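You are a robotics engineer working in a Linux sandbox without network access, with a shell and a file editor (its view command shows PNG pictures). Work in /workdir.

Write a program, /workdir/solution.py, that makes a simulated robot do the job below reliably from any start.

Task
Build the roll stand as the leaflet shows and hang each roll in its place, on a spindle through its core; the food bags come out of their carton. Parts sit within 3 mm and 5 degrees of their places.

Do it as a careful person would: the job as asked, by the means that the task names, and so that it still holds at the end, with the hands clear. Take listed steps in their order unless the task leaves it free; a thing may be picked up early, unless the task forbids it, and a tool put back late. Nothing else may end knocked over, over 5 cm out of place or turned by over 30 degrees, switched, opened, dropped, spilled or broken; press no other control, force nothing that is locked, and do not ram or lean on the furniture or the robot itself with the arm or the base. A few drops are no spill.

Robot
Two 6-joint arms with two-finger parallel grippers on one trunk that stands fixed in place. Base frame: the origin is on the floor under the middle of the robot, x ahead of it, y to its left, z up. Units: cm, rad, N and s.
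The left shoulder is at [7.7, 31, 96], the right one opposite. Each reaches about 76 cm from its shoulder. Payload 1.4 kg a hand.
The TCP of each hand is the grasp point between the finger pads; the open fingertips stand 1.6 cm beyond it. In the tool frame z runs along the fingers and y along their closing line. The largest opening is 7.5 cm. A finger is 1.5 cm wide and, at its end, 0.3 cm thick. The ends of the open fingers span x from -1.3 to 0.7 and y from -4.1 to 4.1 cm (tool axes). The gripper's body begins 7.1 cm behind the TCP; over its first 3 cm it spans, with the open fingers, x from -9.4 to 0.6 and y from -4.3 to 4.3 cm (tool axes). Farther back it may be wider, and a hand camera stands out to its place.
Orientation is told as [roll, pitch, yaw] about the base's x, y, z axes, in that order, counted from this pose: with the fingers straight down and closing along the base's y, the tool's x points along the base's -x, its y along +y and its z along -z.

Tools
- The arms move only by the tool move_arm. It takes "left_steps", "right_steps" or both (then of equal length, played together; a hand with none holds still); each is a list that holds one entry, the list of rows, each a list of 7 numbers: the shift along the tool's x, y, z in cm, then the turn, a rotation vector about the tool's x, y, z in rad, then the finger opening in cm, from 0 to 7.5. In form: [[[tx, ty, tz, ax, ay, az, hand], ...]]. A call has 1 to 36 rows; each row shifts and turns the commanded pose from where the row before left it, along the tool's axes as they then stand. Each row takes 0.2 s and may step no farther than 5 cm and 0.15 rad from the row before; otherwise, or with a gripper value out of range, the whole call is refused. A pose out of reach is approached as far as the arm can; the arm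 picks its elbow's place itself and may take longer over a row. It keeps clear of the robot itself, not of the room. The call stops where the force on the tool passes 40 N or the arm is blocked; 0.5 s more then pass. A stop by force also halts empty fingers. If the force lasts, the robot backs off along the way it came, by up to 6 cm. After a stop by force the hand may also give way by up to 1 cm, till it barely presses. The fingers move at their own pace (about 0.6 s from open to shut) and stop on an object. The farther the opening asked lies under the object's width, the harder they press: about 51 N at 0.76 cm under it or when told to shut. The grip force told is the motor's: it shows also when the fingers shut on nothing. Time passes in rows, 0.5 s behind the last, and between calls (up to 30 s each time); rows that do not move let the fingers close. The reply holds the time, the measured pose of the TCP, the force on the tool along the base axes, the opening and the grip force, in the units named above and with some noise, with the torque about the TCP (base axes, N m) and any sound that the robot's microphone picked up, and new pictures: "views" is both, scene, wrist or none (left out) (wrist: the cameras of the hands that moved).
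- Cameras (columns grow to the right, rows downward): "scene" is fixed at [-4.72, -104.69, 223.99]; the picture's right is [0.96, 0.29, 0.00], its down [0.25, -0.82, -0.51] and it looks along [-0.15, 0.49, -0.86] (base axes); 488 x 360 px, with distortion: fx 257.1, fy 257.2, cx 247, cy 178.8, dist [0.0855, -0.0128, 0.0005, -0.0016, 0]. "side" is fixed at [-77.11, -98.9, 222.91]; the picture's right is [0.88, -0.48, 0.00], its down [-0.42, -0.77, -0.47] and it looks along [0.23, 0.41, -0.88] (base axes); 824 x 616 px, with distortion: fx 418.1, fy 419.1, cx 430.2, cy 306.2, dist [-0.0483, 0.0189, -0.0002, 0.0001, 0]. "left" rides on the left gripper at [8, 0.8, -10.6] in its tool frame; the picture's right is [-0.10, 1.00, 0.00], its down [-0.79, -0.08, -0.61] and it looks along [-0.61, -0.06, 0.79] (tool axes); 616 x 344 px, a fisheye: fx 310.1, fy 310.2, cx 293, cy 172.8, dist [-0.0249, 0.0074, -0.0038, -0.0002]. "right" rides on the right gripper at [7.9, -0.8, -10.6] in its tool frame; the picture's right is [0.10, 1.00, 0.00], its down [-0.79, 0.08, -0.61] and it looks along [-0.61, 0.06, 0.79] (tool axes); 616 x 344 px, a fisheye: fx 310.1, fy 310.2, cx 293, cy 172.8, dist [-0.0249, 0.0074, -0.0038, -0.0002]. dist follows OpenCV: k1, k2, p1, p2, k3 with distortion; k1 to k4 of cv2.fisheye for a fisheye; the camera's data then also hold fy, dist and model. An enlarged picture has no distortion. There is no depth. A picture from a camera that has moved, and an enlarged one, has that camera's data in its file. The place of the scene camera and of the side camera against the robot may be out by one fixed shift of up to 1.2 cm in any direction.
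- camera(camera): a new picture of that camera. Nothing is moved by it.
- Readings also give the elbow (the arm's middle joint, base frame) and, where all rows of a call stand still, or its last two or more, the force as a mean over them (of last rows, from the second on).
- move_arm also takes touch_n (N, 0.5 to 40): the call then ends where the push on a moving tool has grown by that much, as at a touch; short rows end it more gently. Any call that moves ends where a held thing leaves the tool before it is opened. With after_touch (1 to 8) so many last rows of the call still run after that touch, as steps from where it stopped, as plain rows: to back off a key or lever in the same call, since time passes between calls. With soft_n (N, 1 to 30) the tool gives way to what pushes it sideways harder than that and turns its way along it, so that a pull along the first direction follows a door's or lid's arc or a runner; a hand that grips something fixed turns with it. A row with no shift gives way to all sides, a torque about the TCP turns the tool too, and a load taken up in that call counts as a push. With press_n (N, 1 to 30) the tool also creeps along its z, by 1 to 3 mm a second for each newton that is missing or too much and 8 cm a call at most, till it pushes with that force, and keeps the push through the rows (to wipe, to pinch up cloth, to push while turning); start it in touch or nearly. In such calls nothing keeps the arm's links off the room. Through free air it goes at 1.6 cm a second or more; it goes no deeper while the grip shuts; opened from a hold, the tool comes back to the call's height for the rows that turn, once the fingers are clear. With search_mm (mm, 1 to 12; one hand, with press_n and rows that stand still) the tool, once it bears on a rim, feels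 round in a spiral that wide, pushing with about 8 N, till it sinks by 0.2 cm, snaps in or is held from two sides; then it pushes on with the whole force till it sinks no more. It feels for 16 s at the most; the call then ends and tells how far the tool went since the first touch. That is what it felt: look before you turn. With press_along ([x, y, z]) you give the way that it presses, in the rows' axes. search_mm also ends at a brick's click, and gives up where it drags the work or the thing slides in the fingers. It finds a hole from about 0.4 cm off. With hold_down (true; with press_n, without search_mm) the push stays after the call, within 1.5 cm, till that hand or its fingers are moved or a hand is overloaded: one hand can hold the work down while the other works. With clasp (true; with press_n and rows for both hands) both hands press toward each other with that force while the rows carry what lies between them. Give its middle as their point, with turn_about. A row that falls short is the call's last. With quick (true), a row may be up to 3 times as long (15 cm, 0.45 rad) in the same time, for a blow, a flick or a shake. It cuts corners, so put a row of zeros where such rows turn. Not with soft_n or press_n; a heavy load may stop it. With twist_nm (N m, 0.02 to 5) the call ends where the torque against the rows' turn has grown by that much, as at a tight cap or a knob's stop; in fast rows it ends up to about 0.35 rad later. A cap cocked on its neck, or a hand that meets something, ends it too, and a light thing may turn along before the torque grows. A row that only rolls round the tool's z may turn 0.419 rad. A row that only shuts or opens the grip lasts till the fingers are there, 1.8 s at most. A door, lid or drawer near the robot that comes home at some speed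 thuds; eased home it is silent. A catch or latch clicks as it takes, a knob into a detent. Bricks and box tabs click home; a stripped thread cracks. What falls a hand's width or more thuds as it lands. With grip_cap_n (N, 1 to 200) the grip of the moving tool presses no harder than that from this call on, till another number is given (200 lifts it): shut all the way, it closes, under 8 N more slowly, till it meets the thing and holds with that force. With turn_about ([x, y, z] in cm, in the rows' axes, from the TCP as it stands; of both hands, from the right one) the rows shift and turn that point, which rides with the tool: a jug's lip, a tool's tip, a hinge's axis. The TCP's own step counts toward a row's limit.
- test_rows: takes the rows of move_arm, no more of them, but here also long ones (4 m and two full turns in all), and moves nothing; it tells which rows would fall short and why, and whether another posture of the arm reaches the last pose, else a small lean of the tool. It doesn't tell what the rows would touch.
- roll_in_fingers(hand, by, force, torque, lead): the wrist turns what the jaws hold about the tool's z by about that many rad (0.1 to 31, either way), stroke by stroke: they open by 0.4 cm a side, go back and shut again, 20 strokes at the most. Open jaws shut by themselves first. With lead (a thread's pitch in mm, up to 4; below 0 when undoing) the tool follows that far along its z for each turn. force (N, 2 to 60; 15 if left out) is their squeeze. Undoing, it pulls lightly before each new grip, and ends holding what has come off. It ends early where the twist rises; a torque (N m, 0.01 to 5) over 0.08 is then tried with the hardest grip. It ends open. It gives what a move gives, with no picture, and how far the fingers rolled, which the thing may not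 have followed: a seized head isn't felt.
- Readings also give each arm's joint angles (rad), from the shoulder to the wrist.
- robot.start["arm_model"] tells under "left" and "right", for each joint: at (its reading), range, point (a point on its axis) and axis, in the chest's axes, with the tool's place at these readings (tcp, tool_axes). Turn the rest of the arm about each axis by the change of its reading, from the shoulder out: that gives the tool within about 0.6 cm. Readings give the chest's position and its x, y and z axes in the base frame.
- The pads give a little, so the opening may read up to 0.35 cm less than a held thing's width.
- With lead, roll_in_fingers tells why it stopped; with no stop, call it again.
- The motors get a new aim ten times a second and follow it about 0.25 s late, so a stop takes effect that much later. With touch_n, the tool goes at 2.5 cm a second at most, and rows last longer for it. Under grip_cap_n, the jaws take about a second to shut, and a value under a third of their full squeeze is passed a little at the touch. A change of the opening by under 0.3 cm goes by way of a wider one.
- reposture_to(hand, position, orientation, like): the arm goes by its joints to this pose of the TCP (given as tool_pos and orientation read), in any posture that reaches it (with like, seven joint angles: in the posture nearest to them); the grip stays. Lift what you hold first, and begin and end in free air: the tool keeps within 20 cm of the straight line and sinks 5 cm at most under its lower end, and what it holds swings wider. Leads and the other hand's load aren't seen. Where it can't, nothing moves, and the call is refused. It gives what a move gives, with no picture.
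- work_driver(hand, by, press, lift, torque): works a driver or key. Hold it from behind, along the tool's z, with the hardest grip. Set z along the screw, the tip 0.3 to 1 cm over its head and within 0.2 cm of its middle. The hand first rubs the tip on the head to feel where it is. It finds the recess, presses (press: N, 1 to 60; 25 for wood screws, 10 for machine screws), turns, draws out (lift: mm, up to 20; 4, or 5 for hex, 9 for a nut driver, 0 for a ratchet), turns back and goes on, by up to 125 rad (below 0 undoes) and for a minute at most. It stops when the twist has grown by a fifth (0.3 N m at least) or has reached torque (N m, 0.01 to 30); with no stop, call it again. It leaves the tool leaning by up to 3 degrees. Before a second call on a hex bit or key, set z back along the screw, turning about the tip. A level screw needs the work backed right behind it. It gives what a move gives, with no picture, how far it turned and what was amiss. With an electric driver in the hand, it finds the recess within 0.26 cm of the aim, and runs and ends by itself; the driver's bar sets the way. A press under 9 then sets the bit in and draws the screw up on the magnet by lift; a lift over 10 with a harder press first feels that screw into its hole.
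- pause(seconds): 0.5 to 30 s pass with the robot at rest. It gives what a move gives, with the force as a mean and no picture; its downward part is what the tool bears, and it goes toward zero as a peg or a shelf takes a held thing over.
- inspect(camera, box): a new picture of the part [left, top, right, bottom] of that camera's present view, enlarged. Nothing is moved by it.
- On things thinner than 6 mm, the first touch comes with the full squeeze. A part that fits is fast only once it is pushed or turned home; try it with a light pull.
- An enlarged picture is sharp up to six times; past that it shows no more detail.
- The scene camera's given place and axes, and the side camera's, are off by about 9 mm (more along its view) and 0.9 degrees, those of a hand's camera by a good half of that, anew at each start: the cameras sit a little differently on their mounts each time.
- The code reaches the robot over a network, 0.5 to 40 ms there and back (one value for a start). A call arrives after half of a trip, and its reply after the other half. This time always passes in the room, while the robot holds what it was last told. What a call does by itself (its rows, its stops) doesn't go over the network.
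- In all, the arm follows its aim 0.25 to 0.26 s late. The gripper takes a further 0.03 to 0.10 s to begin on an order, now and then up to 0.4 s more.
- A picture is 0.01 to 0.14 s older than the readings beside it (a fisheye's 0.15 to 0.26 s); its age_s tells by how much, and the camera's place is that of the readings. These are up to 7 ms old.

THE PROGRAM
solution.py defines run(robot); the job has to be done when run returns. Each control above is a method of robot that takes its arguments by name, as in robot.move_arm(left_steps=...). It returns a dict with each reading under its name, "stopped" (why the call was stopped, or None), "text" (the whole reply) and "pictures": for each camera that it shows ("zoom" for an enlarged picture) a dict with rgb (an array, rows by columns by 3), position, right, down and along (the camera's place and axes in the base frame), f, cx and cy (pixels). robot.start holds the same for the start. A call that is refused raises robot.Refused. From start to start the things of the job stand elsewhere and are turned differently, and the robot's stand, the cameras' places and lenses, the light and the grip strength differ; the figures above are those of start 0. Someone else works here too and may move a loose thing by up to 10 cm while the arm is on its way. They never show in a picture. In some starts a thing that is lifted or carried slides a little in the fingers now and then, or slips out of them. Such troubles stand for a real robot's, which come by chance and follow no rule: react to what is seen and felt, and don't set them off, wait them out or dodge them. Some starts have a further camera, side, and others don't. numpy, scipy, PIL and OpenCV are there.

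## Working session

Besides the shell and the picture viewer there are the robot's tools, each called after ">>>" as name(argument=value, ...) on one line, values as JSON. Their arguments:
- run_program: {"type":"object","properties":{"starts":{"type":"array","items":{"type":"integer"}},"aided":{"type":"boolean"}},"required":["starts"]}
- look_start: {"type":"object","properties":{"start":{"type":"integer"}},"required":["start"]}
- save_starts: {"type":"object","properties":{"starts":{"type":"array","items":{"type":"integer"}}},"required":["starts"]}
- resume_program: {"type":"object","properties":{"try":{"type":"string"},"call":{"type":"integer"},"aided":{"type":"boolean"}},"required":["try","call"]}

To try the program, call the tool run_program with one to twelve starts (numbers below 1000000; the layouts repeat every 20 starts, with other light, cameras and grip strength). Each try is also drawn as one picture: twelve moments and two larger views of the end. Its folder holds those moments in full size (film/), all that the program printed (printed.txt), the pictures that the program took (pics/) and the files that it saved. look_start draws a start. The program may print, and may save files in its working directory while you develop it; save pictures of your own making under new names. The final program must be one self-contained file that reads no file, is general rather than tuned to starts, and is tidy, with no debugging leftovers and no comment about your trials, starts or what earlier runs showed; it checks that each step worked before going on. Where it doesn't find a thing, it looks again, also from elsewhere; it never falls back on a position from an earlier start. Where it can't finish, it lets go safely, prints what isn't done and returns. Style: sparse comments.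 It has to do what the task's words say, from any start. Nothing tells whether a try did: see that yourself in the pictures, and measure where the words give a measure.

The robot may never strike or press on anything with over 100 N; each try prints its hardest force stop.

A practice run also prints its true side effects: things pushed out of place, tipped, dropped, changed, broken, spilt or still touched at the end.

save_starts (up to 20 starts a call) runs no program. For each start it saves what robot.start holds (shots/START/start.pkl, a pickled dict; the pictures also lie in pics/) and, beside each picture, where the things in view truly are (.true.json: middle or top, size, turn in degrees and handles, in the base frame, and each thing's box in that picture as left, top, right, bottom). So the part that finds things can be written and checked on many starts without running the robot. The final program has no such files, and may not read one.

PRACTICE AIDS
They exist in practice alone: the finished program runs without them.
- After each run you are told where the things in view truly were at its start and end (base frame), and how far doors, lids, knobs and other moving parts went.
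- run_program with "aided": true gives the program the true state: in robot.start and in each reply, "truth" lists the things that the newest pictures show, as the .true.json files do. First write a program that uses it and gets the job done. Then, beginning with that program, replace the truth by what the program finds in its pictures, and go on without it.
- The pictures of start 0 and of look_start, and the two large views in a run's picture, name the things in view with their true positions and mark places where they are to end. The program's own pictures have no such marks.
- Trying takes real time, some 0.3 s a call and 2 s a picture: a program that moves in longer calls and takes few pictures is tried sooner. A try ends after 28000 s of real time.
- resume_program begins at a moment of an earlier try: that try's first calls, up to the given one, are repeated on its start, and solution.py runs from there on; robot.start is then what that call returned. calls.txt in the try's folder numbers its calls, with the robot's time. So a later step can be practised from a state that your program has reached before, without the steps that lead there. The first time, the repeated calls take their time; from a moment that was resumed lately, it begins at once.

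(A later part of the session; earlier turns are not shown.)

```bash
cd /workdir && cat src/f_sight.py
```

```text
# ---------------------------------------------------------------- finding

# How unsure a part's pose is: when it has just been seen, when it may have been nudged, and when it has been found.
SEEN = spread(0.06, 0.06, 0.02, 0.05, 0.05, 0.2)
NUDGED = spread(0.35, 0.3, 0.06, 0.2, 0.2, 1.2)
FOUND = spread(0.9, 0.5, 0.06, 0.2, 0.2, 2.0)
ROLLING = spread(0, 0, 0.1, 0, 0.5, 0)
DROPPED = spread(0, 0, 0.5, 8.0, 2.5, 0)
ASTRAY = spread(0.9, 0.9, 0.9, 1.5, 1.5, 1.5)
GRIPPED = spread(0.3, 0.08, 0.3, 0.8, 2.0, 0.7)
REGIONS = [(-20, 14, -58, -34), (-20, 16, -42, -14), (-17, 17, -17, 17), (-17, 17, 14, 44), (-17, 20, 38, 57),
           (12, 36, 0, 44)]
CONTAINERS = {"white": ["carton"], "spindle": list(ROLLS)}


def racked(board):
    """The parts that the board's racks hold."""
    places = [("panel", PANEL, RACK_PANELS, 0.3), ("rail", RAIL, RACK_RAILS, 0.8), ("spindle", SPINDLE, RACK_SPINDLES, 1.8)]
    return [Part(name, shape, shift(0, y, z), board) for name, shape, ys, z in places for y in ys]


def laid_out(board):
    """The loose things at the places that the board has for them."""
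    rolls = [Part(name, shape, shift(0, CRADLES[name], shape.radius), board) for name, shape in ROLLS.items()]
    return [Part("base", BASE, shift(), board), Part("carton", CARTON, shift(0.3, CRADLES["white"]), board)] + rolls[:3]


def rests(part):
    """The places in the board's racks and cradles for a part of this kind."""
    if part.name in ROLLS:
        return shift(0, list(CRADLES.values())[:3], part.shape.radius)
    return np.array([other.place for other in racked(None) + laid_out(None) if other.name == part.name])


def lying(part, cov):
    """A covariance in level axes, told in the axes of a part that may lie on its side."""
    return carried(cov, inv(unspun(part.pose)) @ part.pose)


def unsure(part):
    """How far a part may be from where it was last seen, if it has crept a little."""
    crept = carried(GRIPPED, part.place) if isinstance(part.holder, Hand) else lying(part, NUDGED)
    return crept if part.doubt is None else crept + part.doubt


def loosened(part, cov):
    """A round part has no turn about its axis to find, but may lie a little higher or lower."""
    if not isinstance(part.shape, Rod):
        return cov
    return (cov + ROLLING) * np.outer([1, 1, 1, 0, 1, 1], [1, 1, 1, 0, 1, 1])


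def likeness(part, views, parts):
    """How far the pixels that should show a part have its colour, up to 1. White is told from silver by its light."""
    colours, lights = [np.zeros(1)], [np.zeros(1)]
    for view in views:
        uv = view.grid(4).reshape(-1, 2)
        uv = uv[cast(view.pose, view.rays(uv), [part])[1] == 0]
        uv = uv[cast(view.pose, view.rays(uv), [part] + parts + view.blockers)[1] == 0]
        colours.append(sample(view.colours, uv) @ (AKIN[part.shape.colours].max(0) > 0.55))
        green = view.rgb[view.colours[..., GREEN] > 0.7]
        if len(green) > 500:
            lights.append(sample(view.rgb, uv)[:, 1] / np.percentile(green[:, 1], 70))
    white = np.clip((np.percentile(np.concatenate(lights), 30) - 0.9) / 0.35, 0, 1)
    return min(1, np.concatenate(colours).mean() / 0.5) * {"white": white, "silver": 1 - white}.get(part.name, 1)


class Watcher(Cell):
    """Finds the things, and keeps track of them and of the hands."""

    def __init__(self, robot):
        super().__init__(robot)
        self.recent = []

    def forget(self, part):
        super().forget(part)
        self.recent = []

    def parts(self):
        return self.still() + self.limbs(*self.hands)

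    def named(self, name):
        return [thing for thing in self.things if thing.name == name]

    def shoot(self, *hands, balance=False):
        rows = {hand.name + "_steps": [[[0.0] * 6 + [hand.opening]]] for hand in hands}
        pictures = self.call("move_arm", views="wrist", **rows)["pictures"]
        for hand in hands:
            self.check_hold(hand)
            hand.gains = white_balance(pictures[hand.name]) if balance else hand.gains
        return [View(pictures[hand.name], hand.camera, hand.gains) for hand in hands]

    def look(self, hands, loose=(), views=None):
        """Fits the hands and the loose parts to new pictures; loose tells what is unsure beyond the usual."""
        views = views or self.shoot(*hands)
        wanted, loose = [self.board] + self.things, dict(loose)
        shown = [thing for thing in self.things if thing.doubt is not None and any(
            view.shows(apply(inv(view.pose) @ thing.pose, thing.shape.skin)).any() for view in views)]
        doubts = {thing: loosened(thing, loose.get(thing, thing.doubt)) for thing in shown + list(loose)}
        fit = Fit(views, self.parts(), wanted, {**{hand: hand.doubt() for hand in hands}, **doubts})
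        fit.good = True
        for hand, view in zip(hands, views):
            count, share = fit.support([part for part in wanted if not part.rides(hand)], view)
            if count > 30 and share > 0.6:
                hand.learn(fit.doubt(hand))
            else:
                fit.good = False
        for thing in doubts:
            count, share = fit.support([part for part in self.things if part.rides(thing)])
            if share > 0.5 and count > 15 and (fit.good or thing in loose):
                thing.doubt = fit.doubt(thing) + SEEN
            elif thing not in loose:
                fit.undo(thing)
        return fit

    def recheck(self, hands, doubts, views=None):
        """Looks at parts. Returns the fit if each is about where it was thought to be; wider doubts get a second go."""
        views, movers = views or self.shoot(*hands), [*doubts, *hands]
        before = [mover.place for mover in movers]
        for scale in (1, 9):
            fit = self.look(hands, {part: scale * doubt for part, doubt in doubts.items()}, views)
            if all(fit.shows(part) for part in doubts):
                return fit
            for mover, place in zip(movers, before):
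                mover.place = place
        return None

    def vantage(self, hand, groups, span=(19, 32), margin=3.0, steep=0.5, unlike=(), avoid=()):
        """The tool pose from which this hand's camera sees each group of points best."""
        points = np.vstack(groups)
        share = block_diag(*[np.full((len(group), 1), 1 / len(group)) for group in groups])
        middle, count = points.mean(0), 3000
        bearing = np.arctan2(*(middle - hand.shoulder())[1::-1])
        yaw, tip, lean = RANDOM.uniform((-1.9, -0.6, -0.4), (1.9, 0.6, 0.9), (count, 3)).T
        poses = turn(Z, bearing + yaw) @ turn(X, tip) @ turn(Y, -lean) @ FINGERS_DOWN
        aim = hand.lens.rays(hand.lens.centre + RANDOM.uniform((-190, -125), (190, -10), (count, 2)))
        seen = apply(hand.camera.place, aim * RANDOM.uniform(*span, (count, 1)))
        poses[:, :3, 3] = middle - np.einsum("nij,nj->ni", poses[:, :3, :3], seen)
        q, room = hand.solve(poses)
        keep = (room > 0.06) & (poses[:, 2, 3] > BOARD_Z + margin)
        poses, q = np.concatenate([hand.pose[None], poses[keep]]), np.vstack([hand.q, q[keep]])
        eyes = poses @ hand.camera.place
        p = apply(inv(eyes), points)
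        worth = hand.lens.shows(p, 12) * np.minimum(1.0, span[0] / np.linalg.norm(p, axis=2))
        worth *= np.clip(unit(eyes[:, None, :3, 3] - points)[..., 2] / steep, 0, 1) ** 3
        worth *= in_sight(hand.camera.pose, p.reshape(-1, 3), self.limbs(hand)).reshape(worth.shape)
        toil = 0.002 * np.linalg.norm((q - hand.q) * JOINT_LEVERS, axis=1)
        for eye in unlike:
            toil += 0.6 * np.exp(-np.linalg.norm(eyes[:, :3, 3] - eye[:3, 3], axis=1) / 10)

        def merit(k):
            return np.log(worth[k] @ share + 0.02).mean(-1) - toil[k]

        order = []
        for some in np.array_split(np.argsort(-merit(np.arange(len(q)))), len(q) // 150 + 1):
            if len(order) < 50:
                some = some[self.gaps(hand, q[some], parts=self.limbs(self.other(hand)) + list(avoid), far=4.5) > 4]
                order += list(some[self.gaps(hand, q[some], parts=self.still(), far=margin + 0.5) > margin])
        if not order:
            raise Trouble(f"the {hand.name} camera has no place to look from")
        order = order[:70]
        screens = self.still() + self.limbs(self.other(hand))
        for k in order:
            worth[k] *= in_sight(eyes[k], p[k], screens)
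        return poses[order[np.argmax(merit(order))]]

    def watch(self, hand, groups, **options):
        goal = self.vantage(hand, groups, **options)
        if apart(goal, hand.pose) > 0.1:
            self.go(hand, goal)

    def patch(self, x0, x1, y0, y1):
        """Points over a part of the table, given in the board's axes."""
        x, y = grid(np.linspace(x0, x1, 5), np.linspace(y0, y1, 6))
        return apply(self.board.pose, np.c_[x, y, np.full(len(x), 3.0)])

    def calibrate(self, hand, view):
        """Finds how the camera sits on its mount, from the outline of the fingers. Tells whether it did."""
        marks = outline(view, hand.body, hand.fingers)
        points = apply(inv(view.pose), marks["point"])
        out = 2.5 * marks["normal"] * marks["lit"][:, None]
        light = np.log(view.rgb.mean(-1) + 8)

        def contrast(d):
            uv = view.pixels(points - d[:, None])
            return np.tanh(sample(light, uv + out) - sample(light, uv - out)).mean(1)

        hand.camera.place = hand.camera.place @ along(climb(contrast, [1.8] * 3))
        uv = outline(view, hand.body, hand.fingers)["uv"]
        (left, top), (right, bottom) = np.clip([uv.min(0) - 12, uv.max(0) + 12], 0, view.size).astype(int).tolist()
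        views = [view]
        for side in ([left, top, (left + right) // 2, bottom], [(left + right) // 2, top, right, bottom]):
            zoom = self.robot.inspect(camera=hand.name, box=side)["pictures"]["zoom"]
            views.append(View(zoom, hand.camera, hand.gains))
        fit = Fit(views, hand.body, hand.fingers, {hand.camera: spread(0.15, 0.15, 0.3, 0.1, 0.1, 0.4)})
        return fit.support(hand.fingers)[1] > 0.65

    def sight_board(self, hand, view, guess, widths):
        """Roughly where the board lies and how the camera is tilted, by the colours; and how well they match."""
        eye, uv = view.pose, view.grid(9).reshape(-1, 2)
        rays = view.rays(uv)
        keep = np.isinf(cast(eye, rays, self.limbs(*self.hands))[0]) & (rays @ eye[2, :3] < -0.25) & (rays[:, 2] > 0.5)
        rays, seen = rays[keep], sample(view.colours, uv[keep]).argmax(1)
        ahead = eye[:3, :3] @ unit(np.array([0, -0.3, 1]))
        pivot = along(eye[:3, 3] + ahead * (BOARD_Z - eye[2, 3]) / ahead[2])
        nominal = Part("board", BOARD, shift())
        fixed = [nominal, Part("leaflet", LEAFLET, shift())] + racked(nominal)
        spots = np.column_stack(grid(np.arange(-30, 50, 0.8), np.arange(-80, 80, 0.8), 0.0))

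        def chances(source, scene):
            colour = cast(along(source), unit(spots - source), scene)[2].reshape(100, 200)
            return (AKIN / AKIN.sum(1, keepdims=True))[np.where(colour == OTHER, GREY, colour)]

        def score(d):
            camera = inv(nudge(pivot, d) @ inv(pivot) @ guess) @ eye
            slant = rays @ np.swapaxes(camera[:, :3, :3], 1, 2)
            ground = camera[:, None, :2, 3] - slant[..., :2] / slant[..., 2:] * camera[:, None, 2:3, 3]
            cell = np.clip(((ground - spots[0, :2]) / 0.8).round(), 0, (99, 199)).astype(int)
            return odds[cell[..., 0], cell[..., 1], seen].mean(1)

        for blur, widths in ((2.5, [*widths[:2], 0.1, 0.01, 0.01, widths[2]]), (1.2, [4, 4, 2.5, 0.1, 0.1, 0.1]),
                             (0.7, [2, 2, 1.5, 0.05, 0.05, 0.05])):
            bare, full = (chances((inv(guess) @ eye)[:3, 3], scene) for scene in (fixed, fixed + laid_out(nominal)))
            loose = cv2.GaussianBlur(np.maximum(full - bare, 0), (0, 0), 4)
            chance = cv2.GaussianBlur(bare, (0, 0), blur) * (1 - loose.sum(-1, keepdims=True)) + loose
            odds = np.log(chance + 0.02)
            best = climb(score, widths)
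            merit, guess = score(best[None])[0], nudge(pivot, best) @ inv(pivot) @ guess
        level = nudge(along(eye[:3, 3]), np.r_[0, 0, 0, np.cross(guess[:3, 2], Z)]) @ along(-eye[:3, 3])
        board = flat_pose(*(level @ guess)[:2, 3], BOARD_Z, heading(level @ guess))
        return board, board @ inv(guess) @ eye, merit

    def locate(self, hand, view):
        """Searches widely, by the edges, for the pose of the hand that took a view. Returns its support and the pose."""
        anchors = [part for part in [self.board] + self.things if not part.rides(hand)]
        start, tries = hand.place, []
        for step in self.board.pose @ shift(*grid((0, -2.5, 2.5), (0, -3.3, 3.3, -6.6, 6.6))) @ inv(self.board.pose):
            hand.place = step @ start
            fit = Fit([view], self.parts(), anchors, {hand: ASTRAY})
            (count, share), board_share = fit.support(anchors), fit.support([self.board])[1]
            tries.append((share * (count > 100 and board_share > 0.6), hand.place))
            if tries[-1][0] > 0.88:
                break
        hand.place = start
        return best_of(tries)

    def take_bearings(self, hand, first):
        """Calibrates a camera and ties its hand to the board. The first hand also fixes the board's place."""
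        self.jaws(hand, 6.0)
        tried, calibrated = [], False
        for _ in range(5):
            strips = [self.patch(-17, 14, *ys) for ys in ((-46, -36), (-20, 20), (20, 36), (36, 46))]
            self.watch(hand, strips, span=(36, 48), margin=7.0, steep=0.7, unlike=tried)
            view, = self.shoot(hand, balance=True)
            calibrated = calibrated or self.calibrate(hand, view)
            tried.append(view.pose)
            board, eye, _ = self.sight_board(hand, view, self.board.pose, (6, 6, 0.12))
            self.board.place = board if first else self.board.place
            hand.place = self.board.pose @ inv(board) @ eye @ inv(hand.camera.place)
            share, place = self.locate(hand, view)
            if calibrated and share > 0.72:
                back = along(first * (eye - place @ hand.camera.place)[:3, 3] * (1, 1, 0))
                self.board.place = back @ self.board.place
                hand.restart(back @ place)
                self.look([hand], views=[view])
                return view.frozen(self.limbs(*self.hands))
            hand.place = hand.pose_at(hand.q)
        raise Trouble(f"the {hand.name} camera does not find the board")

    def candidates(self, part, views):
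        """Likely places with their doubts, which are wider for a part that lies on other things."""
        search = Search(part.shape, views, self.still(), self.board.pose)
        for stance in turn(X, [0, np.pi / 2, -np.pi / 2][:3 if part.shape in (PANEL, RAIL) else 1]):
            for place in search.likely(stance, 5):
                low = apply(place, part.shape.skin)[:, 2].min() < ground(*place[:2, 3]) + 0.2
                yield place, FOUND + DROPPED * (not low or abs(place[2, 0]) > 0.01)

    def family(self, part):
        """A part and what is fixed in it."""
        return [part] + [thing for thing in self.things + self.missing if thing.holder is part and thing.doubt is None]

    def try_place(self, part, views, doubt):
        """Fits a part to frozen views, and tells how well it shows there, up to about 1."""
        family, worth = self.family(part), {}
        others = [other for other in self.still() if other not in family]
        for view in views:
            p = apply(inv(view.pose) @ part.pose, part.shape.skin[::3])
            worth[view] = (view.shows(p) * in_sight(view.pose, p, others + view.blockers) / np.linalg.norm(p, axis=1)).mean()
        views = [view for view in sorted(views, key=worth.get)[-3:] if worth[view] > 0.3 * max(worth.values())]
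        if not views:
            return 0.0
        doubts = {part: loosened(part, doubt), **{view.camera: spread(*[0.05] * 3, *[0.1] * 3) for view in views}}
        fit = Fit(views, others + family, family, doubts)
        for view in views:
            fit.undo(view.camera)
        (count, share), (ends, end_share) = (fit.support(family, across=a, clear=0.2) for a in (False, True))
        part.doubt = fit.doubt(part) + 4 * SEEN
        merit = 0.7 * share * min(1, count / 30) + 0.3 * end_share * min(1, ends / 8)
        return merit * (0.5 + 0.5 * likeness(part, views, others + family[1:]))

    def plausible(self, part):
        """Whether a part rests on something, and does not run through another thing."""
        skin = apply(part.pose, part.shape.skin)[None]
        solid = [thing for thing in self.things if thing.name not in CONTAINERS.get(part.name, ())]
        twin = any(np.linalg.norm((inv(other.pose) @ part.pose)[1:3, 3]) < 0.8 for other in self.named(part.name))
        return not twin and clearance(skin, solid)[0] > -0.45 and clearance(skin, self.fixtures + self.things)[0] < 0.8

    def detect(self, part, views, guesses):
        """Looks for a missing part in these views, first at the guessed places. Tells whether it is there.

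        A faint likeness counts only when much of the table has been seen.
        """
        least = np.interp(len(views), (2, 8), (0.8, 0.6))
        holder, tries = part.holder, [(least, part.place, part.doubt)]
        part.holder = self.board
        for group in ([(place, FOUND) for place in guesses], self.candidates(part, views)):
            for part.place, doubt in group:
                merit = self.try_place(part, views, lying(part, doubt))
                tries.append((merit * self.plausible(part), part.place, part.doubt))
                if tries[-1][0] > 0.9:
                    break
            if best_of(tries)[0] > 0.8:
                break
        merit, part.place, part.doubt = best_of(tries)
        part.holder = self.board if merit > least else holder
        return merit > least

    def relocate(self, part, views, bias):
        """Searches these views for a part that has pivoted in the fingers or has slid along itself."""
        views = [view.frozen([limb for limb in self.limbs(*self.hands) if not limb.rides(part)]) for view in views]
        searches = [grid(0, np.arange(-10, 10.1, 2))]
        if part.holder in self.hands:
            searches.insert(0, grid(np.radians(np.arange(-63, 64, 7)), 0))
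        for pivots, slides in searches:
            start, doubt, tries = part.place, 5 * unsure(part), [(0.45, part.place, part.doubt)]
            for pivot, slide in zip(pivots, slides):
                part.place = turn(Y, pivot) @ start @ shift(slide)
                merit = self.try_place(part, views, doubt) + bias * (pivot == slide == 0)
                tries.append((merit, part.place, part.doubt))
            _, part.place, part.doubt = best_of(tries)

    def scan(self, region, hands=None):
        """Adds a view of this part of the table to the recent ones. A hand that has gone astray is found again."""
        patch = self.patch(*region)
        hand = min(hands or self.hands, key=lambda h: np.linalg.norm(patch.mean(0) - h.shoulder()) + 25 * bool(h.held))
        if not hand.held:
            self.jaws(hand, OPEN)
        self.make_room(hand, (along(patch.mean(0) + 15 * Z) @ FINGERS_DOWN)[None])
        self.watch(hand, [patch], span=(28, 44), margin=5.0, steep=0.85, unlike=[view.pose for view in self.recent])
        fit = self.look([hand])
        count, share = fit.support([part for part in fit.wanted if not part.rides(hand)])
        if count > 100 and share < 0.68:
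            better, place = self.locate(hand, fit.views[0])
            if better > share + 0.15:
                hand.restart(place)
                fit = self.look([hand], views=fit.views)
        if fit.good:
            self.recent = self.recent[-11:] + [fit.views[0].frozen(self.limbs(*self.hands))]

    def find(self, part, guesses):
        """Looks for a missing part in the recent views, then from one place after another, outward from the first guess."""
        x, y = np.clip(guesses[0][:2, 3], (-6, -48), (12, 44))
        regions = sorted(REGIONS, key=lambda r: abs(np.mean(r[2:]) - y))
        for region in [(x - 16, x + 16, y - 13, y + 13)] * 2 + regions + regions[:3] + [None]:
            if self.recent and self.detect(part, self.recent, guesses):
                family = self.family(part)
                self.things += family
                self.missing = [thing for thing in self.missing if thing not in family]
                return True
            if region:
                self.scan(region)
        return False

    def find_board(self):
        guess = flat_pose(47, 0, BOARD_Z, 0)
        sights = [self.sight_board(hand, hand.lens, guess, (22, 28, 0.25)) for hand in self.hands]
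        self.board.place = max(sights, key=lambda sight: sight[2])[0]
        self.things = racked(self.board)
        self.recent = [self.take_bearings(self.left, True), self.take_bearings(self.right, False)]

    def place_trunk(self):
        """The room's axes are tied to the board; this puts the robot's body where the shoulders are in them."""
        left, right = self.left.shoulder(), self.right.shoulder()
        middle = (left + right - self.left.chain.points[0] - self.right.chain.points[0]) / 2
        self.trunk.place = flat_pose(*middle[:2], 0, np.arctan2(right[0] - left[0], left[1] - right[1]))
```

```bash
cd /workdir && python3 lg.py 025_start53 1 30 330 | cut -c1-200 | grep -v "^[0-9]* =SEEN\|jaws\|settle" | head -120
```

```text
== runs/025_start53/log.txt
31 fit13 1.9s 534:0.97
31 RACK panel (0,38.7,0.3|0,0,0) True
31 RACK panel (0,42.5,0.3|0,0,0) True
31 RACK rail (0,31.1,0.8|0,0,0) True
31 RACK rail (0,34.9,0.8|0,0,0) True
31 RACK spindle (0,17.9,1.8|0,0,0) True
31 RACK spindle (0,21.2,1.8|0,0,0) True
31 RACK spindle (0,24.5,1.8|0,0,0) True
31 RACK spindle (0,27.8,1.8|0,0,0) True
31 find base
31 FOUND base (0,0,0|0,0,0)
31 find carton
31 scan
32 watch right
32 go right (50.6,-44.4,108.1|-148,-11,-122) ->  off (-0.19,0.06,-0.24|-0.2,0.5,-0.1) F -9,0,-6 w 7.49
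34 fit14 0.9s 138:1.00
34 FOUND carton (0.4,-40.6,0|0,0,0)
34 find silver
34 FOUND silver (0.3,-33.4,2.4|0,-1,-180)
34 find brown
34 FOUND brown (0,-18.5,2.4|0,0,0)
34 find blue
34 FOUND blue (0.1,-26,2.3|0,-1,0)
34 find white
34 FOUND white (-8.2,-52.3,0.8|0,0,173)
34 STEP t=92
34 fill right panel left panel
34 TAKE left panel x-1.2 z6.1 l0.7 s0.0
35 go left (49.5,40.5,87.6|-180,40,-179) ->  off (-0.09,0.15,0.03|0.1,0.3,0) F 4,1,0 w 7.5
37 seek left panel
38 fit15 0.6s 661:0.99
40 slide left (49.5,40.5,81.3|180,40,-179) ->  off (0.07,0.06,0.1|0.2,0.1,-0.1) F 0,0,1 w 2.05
43 lift left
43 slide left (49.5,40.6,85.1|180,40,-180) ->  off (-0.9,-0.13,-1.1|-0.3,2.5,0.1) F 1,0,-3 w 0.95
44 insert left right panel
44 go left (50,-9.3,86.7|-180,40,-179)
45 reply stopped in row 9 (left hand): the held thing left the tool; the commanded pose is now the measured one ['stopped in row 9 (left hand): the held thing left the tool; the commanded pose is now 
45 forget panel
45 !! go the panel slipped out of the left hand
45 PRINT Setback: the panel slipped out of the left hand.
45 RECOVER 1 t=142
47 seek left base
48 MOVED slotted side panel 0,42.9,6.2 tilt 5 near 0,42.5,6.2
48 MOVED slotted side panel 0.7,40.7,7.2 tilt 24 near 0,42.5,6.2
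48 fit16 0.1s 224:0.81
48 find panel
48 scan
49 watch left
49 go left (54.6,40.5,93.7|152,-20,112) ->  off (0.33,-0.29,0.43|-0.8,-1.5,0) F -10,0,-1 w 7.52
51 fit17 0.5s 582:0.82
51 scan
52 watch left
52 go left (55.6,32.3,94.2|-179,-15,-78) ->  off (0.09,0.04,0.01|0.5,-0.1,-0.3) F -7,-2,-2 w 7.52
54 fit18 0.9s 744:0.89
54 scan
55 watch left
55 go left (45.2,24.3,97.8|176,-18,-78) ->  off (0.17,0.07,-0.06|0.2,-0.3,0.1) F 4,2,1 w 7.52
57 fit19 0.7s 864:0.95
57 scan
58 watch left
58 go left (53.6,48.1,99.9|150,-15,105) ->  off (-0.25,-0.08,-0.42|-0.2,0.4,0.2) F -1,0,0 w 7.52
60 fit20 0.5s 493:0.81
60 scan
61 watch left
61 go left (61.9,16.3,91.9|-157,-9,-93) ->  off (0.02,-0.01,0.42|0,-0.4,-0.2) F -12,2,-2 w 7.52
63 fit21 0.7s 622:0.92
63 scan
64 watch left
64 go left (46.1,-6.3,96.1|-164,-7,-129) ->  off (-0.02,-0.05,-0.23|-0.2,0.3,0.1) F 12,-7,3 w 7.52
66 fit22 0.4s 467:0.95
66 scan
67 watch right
67 go right (54.1,-29.4,97.3|-149,-11,-102) ->  off (-0.1,0.17,-0.01|0.4,-0.2,0) F 5,0,1 w 7.49
69 fit23 0.3s 406:0.96
69 FOUND panel (2.5,-9.8,2.3|-2,1,-180)
69 WRONG panel (0.7,40.7,7.2) tilt 24 h 11.8 err (1.7,-50.7,1|1.5)
69 STEP t=330
69 fill right panel left panel
69 TAKE left panel x-10.3 z8.6 l0.9 s0.0
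70 go left (43.2,-8.5,91.3|177,53,179) ->  off (-0.02,-0.18,0|0,0.3,0.3) F 0,0,0 w 7.52
72 seek left panel
73 fit24 0.4s 445:0.82
73 WRONG panel (0.7,40.7,7.2) tilt 24 h 11.8 err (1.6,-50.8,0.9|1.1) -> False
73 watch left
73 go left (54.8,1.2,102.8|147,11,83) ->  off (0.18,-0.12,-0.23|0,-0.2,-0.2) F -6,3,-2 w 7.52
75 fit25 1.0s 450:0.63
75 fit26 1.5s 469:0.65
75 RELOCATE panel (0,0,0|0,0,0) -> False
75 watch left
75 go left (47.6,-11,94.3|-153,-4,-137) ->  off (0.05,0.09,-0.43|0.3,0.1,0) F -11,8,-3 w 7.52
77 fit27 0.5s 640:0.94
77 fit28 0.5s 640:0.93
77 RELOCATE panel (8.93,0.94,-0.14|0.5,-0.7,2.3) -> False
77 watch left
77 go left (44.8,-3.6,98|146,8,86) ->  off (0.08,-0.12,0.05|0.2,0.3,-0.1) F 0,2,-2 w 7.52
79 fit29 0.5s 569:0.66
79 fit30 0.8s 541:0.77
79 RELOCATE panel (0,0,0|0,0,0) -> False
79 watch left
79 go left (30.2,-1.9,98.8|170,-1,89) ->  off (0.17,-0.1,0.17|-0.6,-0.4,-0.1) F 2,-2,-1 w 7.52
81 fit31 0.8s 405:0.72
81 fit32 0.8s 405:0.79
81 RELOCATE panel (0,0,0|0,0,0) -> False -> False
81 forget panel
81 !! fill the panel is not where it was
81 PRINT Setback: the panel is not where it was.
81 RECOVER 2 t=398
83 seek left base
84 fit33 0.3s 435:0.89
84 find panel
84 scan
85 park left
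86 watch right
86 go right (50.7,-6.2,92.8|155,-20,115) ->  off (0.11,-0.09,-0.11|-0.3,0,-0.1) F -1,0,0 w 7.49
88 fit34 0.2s 266:0.99
88 scan
89 watch right
89 go right (43.5,-16.5,102.9|-166,-13,-89) ->  off (0.07,-0.06,0.07|0.5,-0.2,-0.4) F -7,-5,-5 w 7.49
91 fit35 1.8s 394:0.98
```

```bash
cd /workdir && python3 mont.py v/m.png 2 1.0 runs/025_start53/fit017.jpg runs/025_start53/fit018.jpg runs/025_start53/fit020.jpg runs/025_start53/fit023.jpg; cat src/f_search.py; sed -n 1,217p src/b_shapes.py
```

```text
# ---------------------------------------------------------------- searching

CELL, SKY = 0.3, 3000.0
TABLE_X, TABLE_Y = np.arange(-32, 44, CELL), np.arange(-66, 61, CELL)


def ground(x, y):
    """The height of the board or the table, in the board's axes."""
    return np.where((x > BOARD.low[0]) & (abs(y) < BOARD.high[1]), 0, TABLE_Z - BOARD_Z)


def traces(view, parts, colours):
    """At half size: the edges that the parts do not explain, as doubled angles; these colours; the parts' distance."""
    rgb = cv2.resize(view.rgb, None, fx=0.5, fy=0.5, interpolation=cv2.INTER_AREA)
    rays = view.rays(view.grid(2))
    depth, which, _, normal = cast(view.pose, rays.reshape(-1, 3), parts + view.blockers)
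    surface = np.float32(2 * which + normal @ (0.2, 0.35, 0.5)).reshape(rgb.shape[:2])
    known = cv2.morphologyEx(surface, cv2.MORPH_GRADIENT, np.ones((3, 3))) > 0.18
    a, b = np.gradient(np.log(rgb + 20), axis=(1, 0))
    edges = np.stack([(a * a - b * b).sum(-1), 2 * (a * b).sum(-1)], -1)
    edges *= ((1 - 0.8 * known) / ((a * a + b * b).sum(-1) + 0.004))[..., None]
    depth = np.minimum(depth, 999).reshape(surface.shape) * view.shows(rays)
    return np.float32(np.dstack([cv2.GaussianBlur(edges, (0, 0), 0.8), view.akin[::2, ::2, colours].max(-1), depth]))


class Search:
    """Lays a bar of a shape's size on the known things all over the table, and asks the views about each place."""

    STATIONS = np.array([-1.15, -1, -0.85, -0.5, -0.17, 0.17, 0.5, 0.85, 1, 1.15])
    LINES = np.array([(-1, -0.7), (-1, 0), (0, 0), (1, 0), (1, 0.7)])

    def __init__(self, shape, views, parts, board):
        self.shape, self.board = shape, board
        self.views = [(view, traces(view, parts, shape.colours)) for view in views]
        rays = unit(np.column_stack(grid(TABLE_X, TABLE_Y, -SKY)))
        depth = cast(raised(board, SKY), rays, [part for part in parts if part.name not in ("trunk", "wall")])[0]
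        self.heights = np.maximum(SKY + rays[:, 2] * depth, -9).reshape(len(TABLE_X), -1)

    def resting(self, spots, size, relief):
        """The bar's poses at these x, y and yaw: it lies on the highest support to each side of its middle."""
        x, y, yaw = spots.T[..., None]
        arms, rows = np.linspace(0.02, 1, 20) * size[0], np.arange(len(spots))
        back, fore = (sample(relief, np.stack([y + s * np.sin(yaw) - TABLE_Y[0], x + s * np.cos(yaw) - TABLE_X[0]], -1) / CELL)
                      for s in (-arms, arms))
        i = back.argmax(1)
        for _ in range(3):
            j = ((fore - back[rows, i, None]) / (arms + arms[i, None])).argmax(1)
            slopes = (fore[rows, j, None] - back) / (arms[j, None] + arms)
            i = slopes.argmin(1)
        slope = slopes[rows, i]
        return flat_pose(*spots.T[:2], back[rows, i] + slope * arms[i], spots[:, 2]) @ turn(Y, -np.arctan(slope))

    def score(self, places, size):
        total = np.tile(np.float32([0, 0.004, 0.01]), (len(places), len(self.LINES), len(self.STATIONS), 1))
        for view, maps in self.views:
            poses = np.float32(inv(view.pose) @ self.board @ places)
            k = np.flatnonzero(view.shows(poses[:, :3, 3], -40))
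            x, y, z, middle = poses[k, :3].transpose(2, 0, 1)
            across = unit(np.cross(x, middle))
            corner = sum(np.sign((across * v).sum(1, keepdims=True)) * half * v for v, half in zip((y, z), size[1:]))
            side = size[1] * across if isinstance(self.shape, Rod) else corner
            lines = middle[:, None] + self.LINES @ np.stack([side, across], 1)
            points = np.float32(lines[:, :, None] + size[0] * self.STATIONS[:, None] * x[:, None, None])
            uv, far = np.float32(view.pixels(points)), np.linalg.norm(points, axis=-1)
            ex, ey, colour, depth = np.moveaxis(sample(maps, uv / 2 - 0.25), -1, 0)
            u, v = np.moveaxis(unit(np.gradient(uv, axis=2)), -1, 0)
            weight = (depth > far - 1.2) * (35 / np.maximum(far, 25)) ** 3
            total[k] += weight[..., None] * np.stack([ex * (v * v - u * u) - 2 * ey * u * v, colour, np.ones_like(u)], -1)
        edge, colour = np.moveaxis(total[..., :2] / total[..., 2:], -1, 0)
        sides, ends = edge[:, [1, 3], 2:-2].mean(2).min(1), -edge[:, 2, [1, -2]].mean(1)
        inside = colour[:, 2, 2:-2].mean(1)
        outside = 0.75 * colour[:, [0, 4], 2:-2].mean((1, 2)) + 0.25 * colour[:, 2, [0, -1]].mean(1)
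        return inside * (1.5 * sides + 0.5 * ends + inside - outside)

    def likely(self, stance, count):
        """The places, in the board's axes, at which the shape in this stance matches the views best."""
        size = abs(apply(stance, self.shape.high - self.shape.low)) / 2
        steps = np.arange(-int(size[2] / CELL), int(size[2] / CELL) + 1) * CELL
        ball = size[2] ** 2 - steps[:, None] ** 2 - steps ** 2
        relief = np.float32(grey_dilation(self.heights, footprint=ball >= 0, structure=np.sqrt(abs(ball))))
        spots = RANDOM.uniform((-21, -62, 0), (26, 59, np.pi), (120000, 3))
        for keep, step in ((500, 1.0), (250, 0.6), (250, 0.3), (2000, 0.0)):
            scores = np.concatenate([self.score(self.resting(some, size, relief), size)
                                     for some in np.array_split(spots, len(spots) // 2000)])
            order = np.argsort(-scores)
            cells = (spots[order] / (3, 3, 0.15)).round()
            spots = spots[order[np.sort(np.unique(cells, axis=0, return_index=True)[1])]][:keep]
            if step:
                ahead, aside, yaw = RANDOM.normal(size=(3, len(spots), 24)) * step * np.array([2, 0.3, 0.03])[:, None, None]
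                c, s = np.cos(spots[:, 2:]), np.sin(spots[:, 2:])
                moves = np.stack([ahead * c - aside * s, ahead * s + aside * c, yaw], -1)
                spots = np.vstack([spots, (spots[:, None] + moves).reshape(-1, 3)])
        places, best = self.resting(spots, size, relief), []
        while len(places) and len(best) < count:
            best.append(places[0])
            near = inv(places[0]) @ places
            places = places[(abs(near[:, 0, 3]) > 4) | (abs(near[:, 1, 3]) > 1) | (abs(near[:, 0, 0]) < 0.99)]
        flips = turn(Z, [0, np.pi][:1 + (self.shape in (CARTON, PANEL, BASE))])
        return (np.array(best)[:, None] @ flips @ stance @ along(-(self.shape.high + self.shape.low) / 2)).reshape(-1, 4, 4)


# ---------------------------------------------------------------- shapes

GREEN, WOOD, BROWN, BLUE, GREY, DARK, OTHER, CARD, HOLE = range(9)

TABLE_Z, BOARD_Z = 73.5, 74.7
FLOOR, WALL_TOP, GROOVE_Y = 1.8, 2.8, 11.2
RAIL_X, RAIL_SEATS, NOTCH = 12.2, (4.5, 9.86), 1.62
SPINDLE_X, SPINDLE_SEATS = (-8.4, -2.8, 2.8, 8.4), (4.8, 6.0, 7.2, 8.4)
SPINDLE_HALF, SPINDLE_R, ROLL_HALF, CORE_R = 13.1, 0.6, 10.0, 1.3
CORE_PLAY = CORE_R - SPINDLE_R


def box(x0, x1, y0, y1, z0, z1):
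    return np.array(list(itertools.product((x0, x1), (y0, y1), (z0, z1))), float)


def slab(profile, half):
    """An (x, z) outline drawn out along y."""
    return np.array([(x, y, z) for x, z in profile for y in (-half, half)])


def rings(stations, n=20):
    a = np.arange(n) * 2 * np.pi / n
    return np.vstack([np.c_[np.full(n, x), r * np.cos(a), r * np.sin(a)] for x, r in stations])


class Shape:
    """Convex solids of known colour, with marks along their edges."""

    def __init__(self, solids, marked=True, spacing=0.6):
        self.colours = np.array([colour for _, colour in solids])
        self.boxes = np.array([(p.min(0), p.max(0)) for p, _ in solids])
        self.low, self.high = self.boxes[:, 0].min(0), self.boxes[:, 1].max(0)
        faces, edges, corners = [], [], []
        for points, _ in solids:
            hull = ConvexHull(points)
            corners += [points, points[hull.simplices].mean(1)]
            faces.append(np.unique(hull.equations.round(6), axis=0))
            for i, near in enumerate(hull.neighbors):
                for k, j in enumerate(near):
                    if i < j and hull.equations[i, :3] @ hull.equations[j, :3] < 0.93:
                        edges.append(points[np.sort(np.delete(hull.simplices[i], k))])
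        most = max(map(len, faces))
        self.planes = np.array([np.vstack([f, np.repeat(f[:1], most - len(f), 0)]) for f in faces])
        marks = []
        for a, b in edges:
            n = int(np.linalg.norm(b - a) / spacing + 0.3)
            marks += [np.r_[a + (b - a) * (k + 0.5) / n, unit(b - a)] for k in range(n)]
        marks = np.array(marks).reshape(-1, 6)
        marks = marks[np.sort(np.unique(marks[:, :3].round(2), axis=0, return_index=True)[1])]
        self.skin = np.vstack(corners[::2] + [marks[:, :3]] + corners[1::2])
        self.skin = self.skin[np.unique((self.skin / 0.9).round(), axis=0, return_index=True)[1]]
        self.edge_marks = marks if marked else marks[:0]

    def marks(self, eye):
        """Points on the edges and the edges' directions, as seen from eye."""
        return self.edge_marks[:, :3], self.edge_marks[:, 3:]

    def cast(self, eye, rays):
        """For the rays that hit: their indices, distances, colours and face normals."""
        with np.errstate(divide="ignore", invalid="ignore"):
            t = (np.array([self.low, self.high]) - eye)[:, None] / rays
            index = np.flatnonzero((t.min(0).max(1) < t.max(0).min(1)) & (t.max(0).min(1) > 0))
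            rate = np.einsum("nd,skd->nsk", rays[index], self.planes[..., :3], optimize=True)
            t = -(self.planes[..., :3] @ eye + self.planes[..., 3]) / rate
        enter = np.where(rate < 0, t, -np.inf)
        face, near = enter.argmax(2), enter.max(2)
        near[(near > np.where(rate >= 0, t, np.inf).min(2)) | (near < 0)] = np.inf
        solid = near.argmin(1)
        rows = np.arange(len(index))
        return index, near[rows, solid], self.colours[solid], self.planes[solid, face[rows, solid], :3]

    def distance(self, points):
        """Roughly how far points lie outside the shape."""
        gap = np.maximum(self.boxes[:, 0] - points[:, None], points[:, None] - self.boxes[:, 1])
        outside = np.linalg.norm(np.maximum(gap, 0), axis=2)
        planes = (np.einsum("nd,skd->nsk", points, self.planes[..., :3], optimize=True) + self.planes[..., 3]).max(2)
        return np.where(outside > 0, np.maximum(outside, planes), planes).min(1)


class Rod(Shape):
    """A roll or a spindle: round about x, its outline depends on the eye."""

    def __init__(self, half, radius, colour, taper=0.0):
        self.half, self.radius, self.taper = half, radius, taper
        ends = [(side * half, radius - 0.45 * taper) for side in (-1, 1)]
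        body = np.unique(rings(ends + [(taper - half, radius), (half - taper, radius)]), axis=0)
        super().__init__([(body, colour)], marked=False)
        self.skin = rings([(x, radius) for x in np.linspace(-half, half, 15)], 8)
        self.rims = rings(ends, int(8 + 12 * radius))

    def marks(self, eye):
        xs = np.linspace(-1, 1, int(self.half * 3 / min(1.0, self.radius))) * (self.half - self.taper - 0.3)
        facing = np.arctan2(eye[2], eye[1])
        aside = np.arccos(min(1.0, self.radius / np.hypot(eye[1], eye[2])))
        sides = [np.c_[xs, np.tile(self.radius * np.array([np.cos(a), np.sin(a)]), (len(xs), 1))]
                 for a in (facing - aside, facing + aside)]
        return np.vstack(sides + [self.rims]), np.vstack([np.tile(X, (2 * len(xs), 1)), unit(np.cross(X, self.rims))])


class Roll(Rod):
    """Its ends show the card of the core, and the hole in it."""

    def __init__(self, radius, colour):
        super().__init__(ROLL_HALF, radius, colour)
        self.rims = np.vstack([self.rims, rings([(-ROLL_HALF, CORE_R), (ROLL_HALF, CORE_R)], 24)])

    def cast(self, eye, rays):
        index, far, colour, normal = super().cast(eye, rays)
        hit = eye + rays[index] * np.minimum(far, 999)[:, None]
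        end = np.where(np.hypot(hit[:, 1], hit[:, 2]) < CORE_R, HOLE, CARD)
        return index, far, np.where(abs(normal[:, 0]) > 0.9, end, colour), normal


def panel_top(x):
    return 8.78 + 0.2157 * x


def panel_shape():
    slots = sorted([(x, 0.46, z) for x, z in zip((-RAIL_X, RAIL_X), RAIL_SEATS)]
                   + [(x, 0.7, z) for x, z in zip(SPINDLE_X, SPINDLE_SEATS)])
    solids, foot = [], [(-14, 0.35), (-13.75, 0), (-14, panel_top(-14))]
    for x, half, seat in slots:
        a, b = x - half, x + half
        solids.append(foot + [(a, 0), (a, panel_top(a) - 0.33), (a - 0.2, panel_top(a - 0.2))])
        solids.append([(a, 0), (b, 0), (b, seat), (a, seat)])
        foot = [(b, 0), (b, panel_top(b) - 0.25), (b + 0.2, panel_top(b + 0.2))]
    solids.append(foot + [(13.75, 0), (14, 0.35), (14, panel_top(14))])
    return Shape([(slab(s, 0.5), WOOD) for s in solids])


def rail_shape():
    a, b = GROOVE_Y - 0.57, GROOVE_Y + 0.57
    middle = [(s * x, z) for s in (-1, 1) for x, z in ((a - 0.2, 0), (a, 0.3), (a, 3.2))]
    end = [[(a, NOTCH), (b, NOTCH), (b, 3.2), (a, 3.2)], [(b, 0.3), (b + 0.2, 0), (13, 0), (13, 3.2), (b, 3.2)]]
    return Shape([(slab(middle, 0.4), BROWN)] + [(slab(p, 0.4) * (s, 1, 1), BROWN) for p in end for s in (-1, 1)])


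def base_shape():
    plate, inner, outer, end = 1.55, 0.54, 1.48, 14.2
    solids = [box(-14.76, 14.76, -13.06, 13.06, 0.25, plate)]
    wall = [(inner, plate), (outer, plate), (outer, WALL_TOP), (inner + 0.18, WALL_TOP), (inner, WALL_TOP - 0.2)]
    for y, s in itertools.product((-GROOVE_Y, GROOVE_Y), (-1, 1)):
        solids.append(slab(wall, end)[:, [1, 0, 2]] * (1, s, 1) + (0, y, 0))
        solids.append(box(s * end, s * 14.76, y - outer, y + outer, plate, WALL_TOP))
    solids += [box(-end, end, y - inner, y + inner, plate, FLOOR) for y in (-GROOVE_Y, GROOVE_Y)]
    return Shape([(s, WOOD) for s in solids])


# Where the board's racks hold the parts, across the board from the middle of the base's place.
RACK_SPINDLES, RACK_RAILS, RACK_PANELS = (17.9, 21.2, 24.5, 27.8), (31.1, 34.9), (38.7, 42.5)
CRADLES = {"brown": -18.8, "blue": -26.1, "silver": -33.4, "white": -40.7}


def rack_shape():
    gaps = [(y, 0.75) for y in RACK_SPINDLES] + [(y, 0.55) for y in RACK_RAILS] + [(y, 0.65) for y in RACK_PANELS]
    cuts = [16.4] + [y + s * half for y, half in gaps for s in (-1, 1)] + [43.9]
    return Shape([(box(x - 0.4, x + 0.4, a, b, 0, 2), GREY)
                  for x in (-7.5, 7.5) for a, b in zip(cuts[::2], cuts[1::2])], spacing=0.8)


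def finger_shape(side):
    """A finger in the tool's axes with its pad at y = 0, from sections (z, far x, thickness)."""
    sections = [(1.6, -0.87, 0.27), (0.6, -1.84, 0.48), (-1.2, -2.93, 0.8), (-4.8, -6.0, 2.35), (-5.6, -9.4, 2.45),
                (-7.1, -9.4, 2.45)]
    cuts = [np.array([(x, side * y, z) for x in (far, 0.45) for y in (0.02, thick)]) for z, far, thick in sections]
    shape = Shape([(np.vstack(pair), DARK) for pair in zip(cuts, cuts[1:])], spacing=0.15)
    shape.edge_marks = shape.edge_marks[shape.edge_marks[:, 2] > -3.8]
    return shape


def upright(radius, x, y, z0, z1):
    return rings([(z0, radius), (z1, radius)], 12)[:, [1, 2, 0]] + (x, y, 0)


def plain(colour, *solids, spacing=9.0):
    """A shape that is in the way, but whose edges are not looked for."""
    return Shape([(points, colour) for points in solids], marked=False, spacing=spacing)


BASE, PANEL, RAIL, RACK = base_shape(), panel_shape(), rail_shape(), rack_shape()
SPINDLE = Rod(SPINDLE_HALF, SPINDLE_R, BROWN, taper=0.55)
ROLLS = {"silver": Roll(1.75, GREY), "brown": Roll(2.15, BROWN), "blue": Roll(1.8, BLUE), "white": Roll(2.0, GREY)}
CHOCKS = plain(GREY, *[box(x - 1, x + 1, -0.25, 0.25, 0, 0.5) + (0, CRADLES[name] + side * ROLLS[name].radius, 0)
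                       for name in ("brown", "blue", "silver") for x in (-7, 7) for side in (-1, 1)])
CARTON = Shape([(box(-10.75, 10.25, -2.7, 2.7, 0, 5.2), GREY),
                (slab([(-10.75, 5.2), (-6.4, 7.2), (-6.37, 7.13), (-10.6, 5.2)], 2.7), BLUE)])
BOARD = Shape([(box(-17.5, 38.5, -45, 45, -1.2, 0), GREEN)], spacing=1.2)
LEAFLET = plain(GREY, slab([(18.6, 0), (38, 0), (38, 26.5)], 21) + (0, -22, 0))
TABLE = plain(GREY, box(-21, 48, -64, 60, -5, TABLE_Z - BOARD_Z))
WALL = plain(OTHER, box(-60, 60, 60, 70, -5, 90))
TRUNK = plain(DARK, box(-16, 16, -44, 44, 79, 85.5), upright(6, 6, 30, 85, 101), upright(6, 6, -30, 85, 101),
              upright(4, -3, 0, 85, 160))
FINGERS = {side: finger_shape(side) for side in (-1, 1)}
PALM = plain(DARK, box(-9.4, 0.6, -4.4, 4.4, -10.1, -5.9), upright(3.3, -4.4, 0, -21, -10.1), spacing=1.0)
CAMERA = plain(DARK, box(6.5, 10.3, -2.3, 2.3, -13.8, -9.6), box(-1, 8, -1.5, 1.5, -16, -12.5), spacing=1.0)


class Part:
    """A shape with its place in the room, or in the axes of the hand or part that holds it."""

    def __init__(self, name, shape, place, holder=None):
        self.name, self.shape, self.place, self.holder = name, shape, place, holder
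        self.doubt, self.home = None, None

    @property
    def pose(self):
        return self.place if self.holder is None else self.holder.pose @ self.place

    def put(self, pose, holder=None):
        self.holder, self.place = holder, pose if holder is None else inv(holder.pose) @ pose

    def rides(self, other):
        """Whether this part goes along when the other part or hand moves."""
        return self is other or (self.holder is not None and self.holder.rides(other))
```

View /workdir/v/m.png

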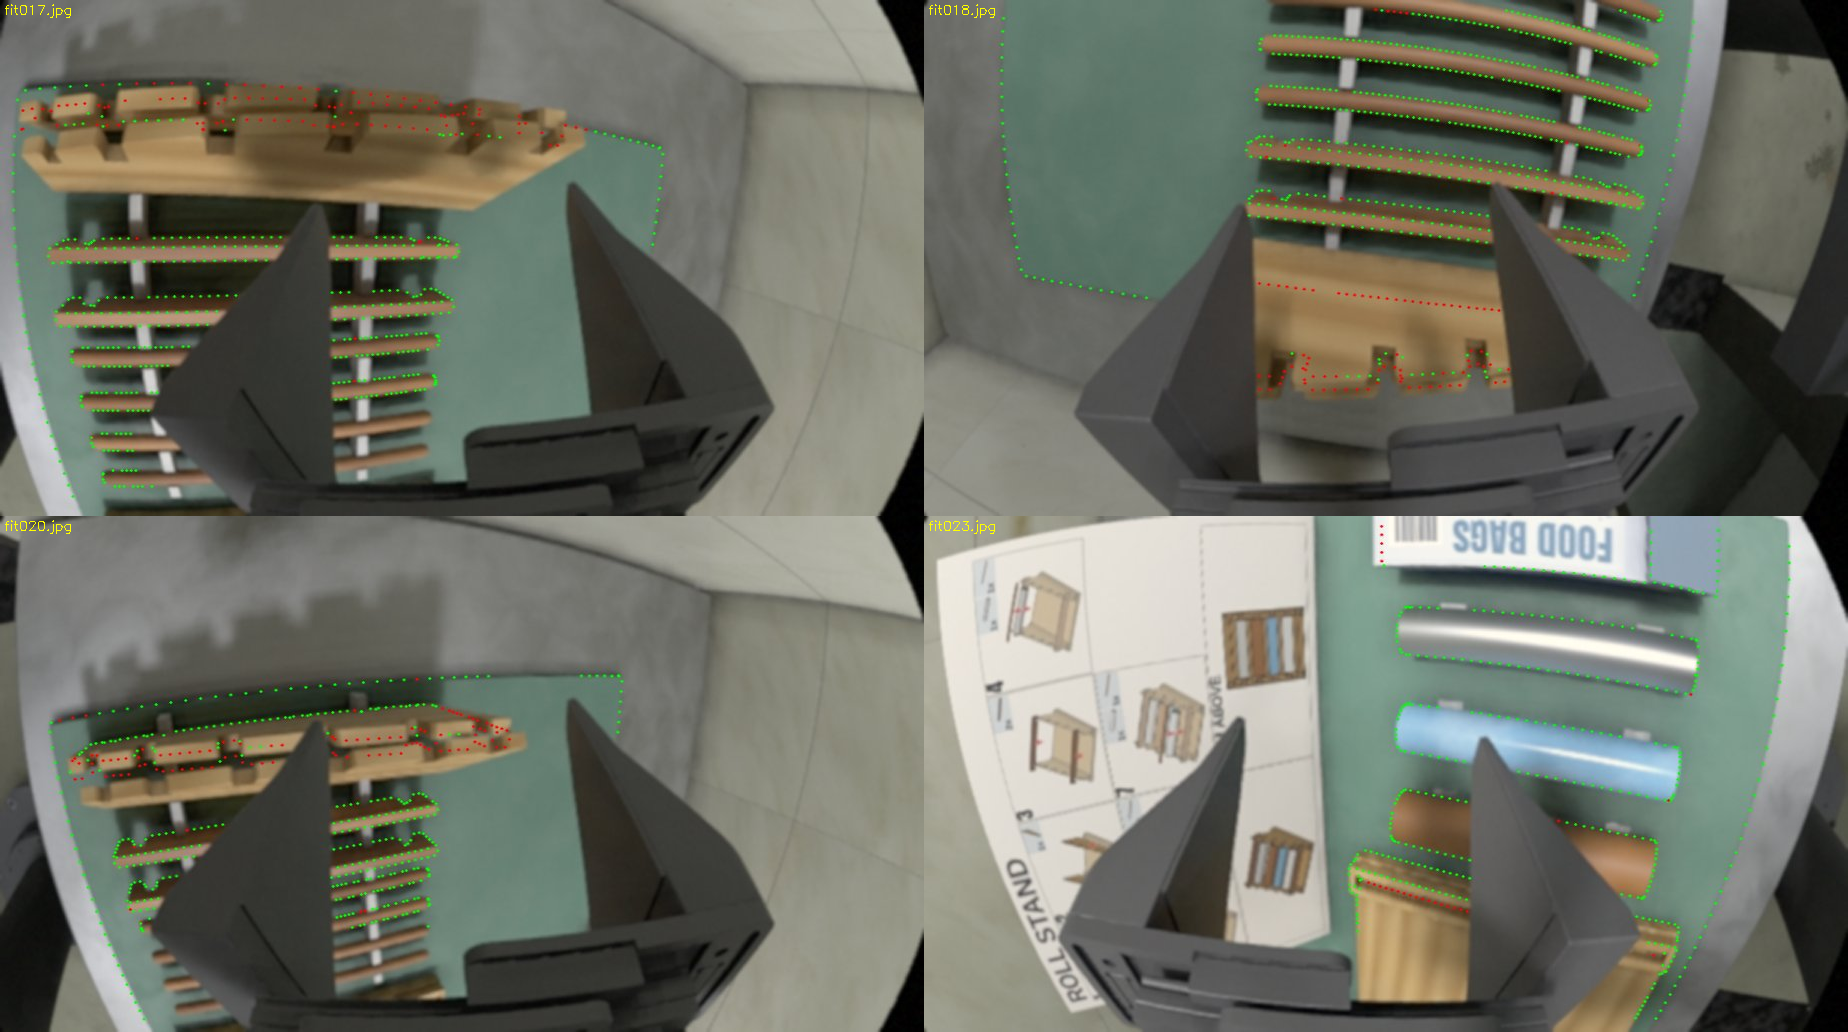

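```bash
cd /workdir && for d in runs/02[0-5]_start*; do if [ -f $d/log.txt ]; then n=$(grep -c "PRINT.*slipped out" $d/log.txt); echo "$d $n $(grep "PRINT.*slipped out" $d/log.txt | cut -c1-70 | tr '\n' ';')"; fi; done | awk '$2>0'; ls -d runs/02[0-5]_start* | wc -l; for d in runs/02[3-5]_start*; do grep -A12 "PRINT.*slipped out" $d/log.txt | grep MOVED | sed "s|^|$d |" | cut -c1-140; done
```

```text
runs/023_start5 2 c212 PRINT Setback: the spindle slipped out of the left hand.;c290 PRINT Setback: the blue slipped out of the right hand.;
runs/023_start8 2 c253 PRINT Setback: the blue slipped out of the right hand.;c279 PRINT Setback: the spindle slipped out of the left hand.;
runs/025_start35 1 c444 PRINT Setback: the blue slipped out of the right hand.;
runs/025_start53 1 c45 PRINT Setback: the panel slipped out of the left hand.;
34
```

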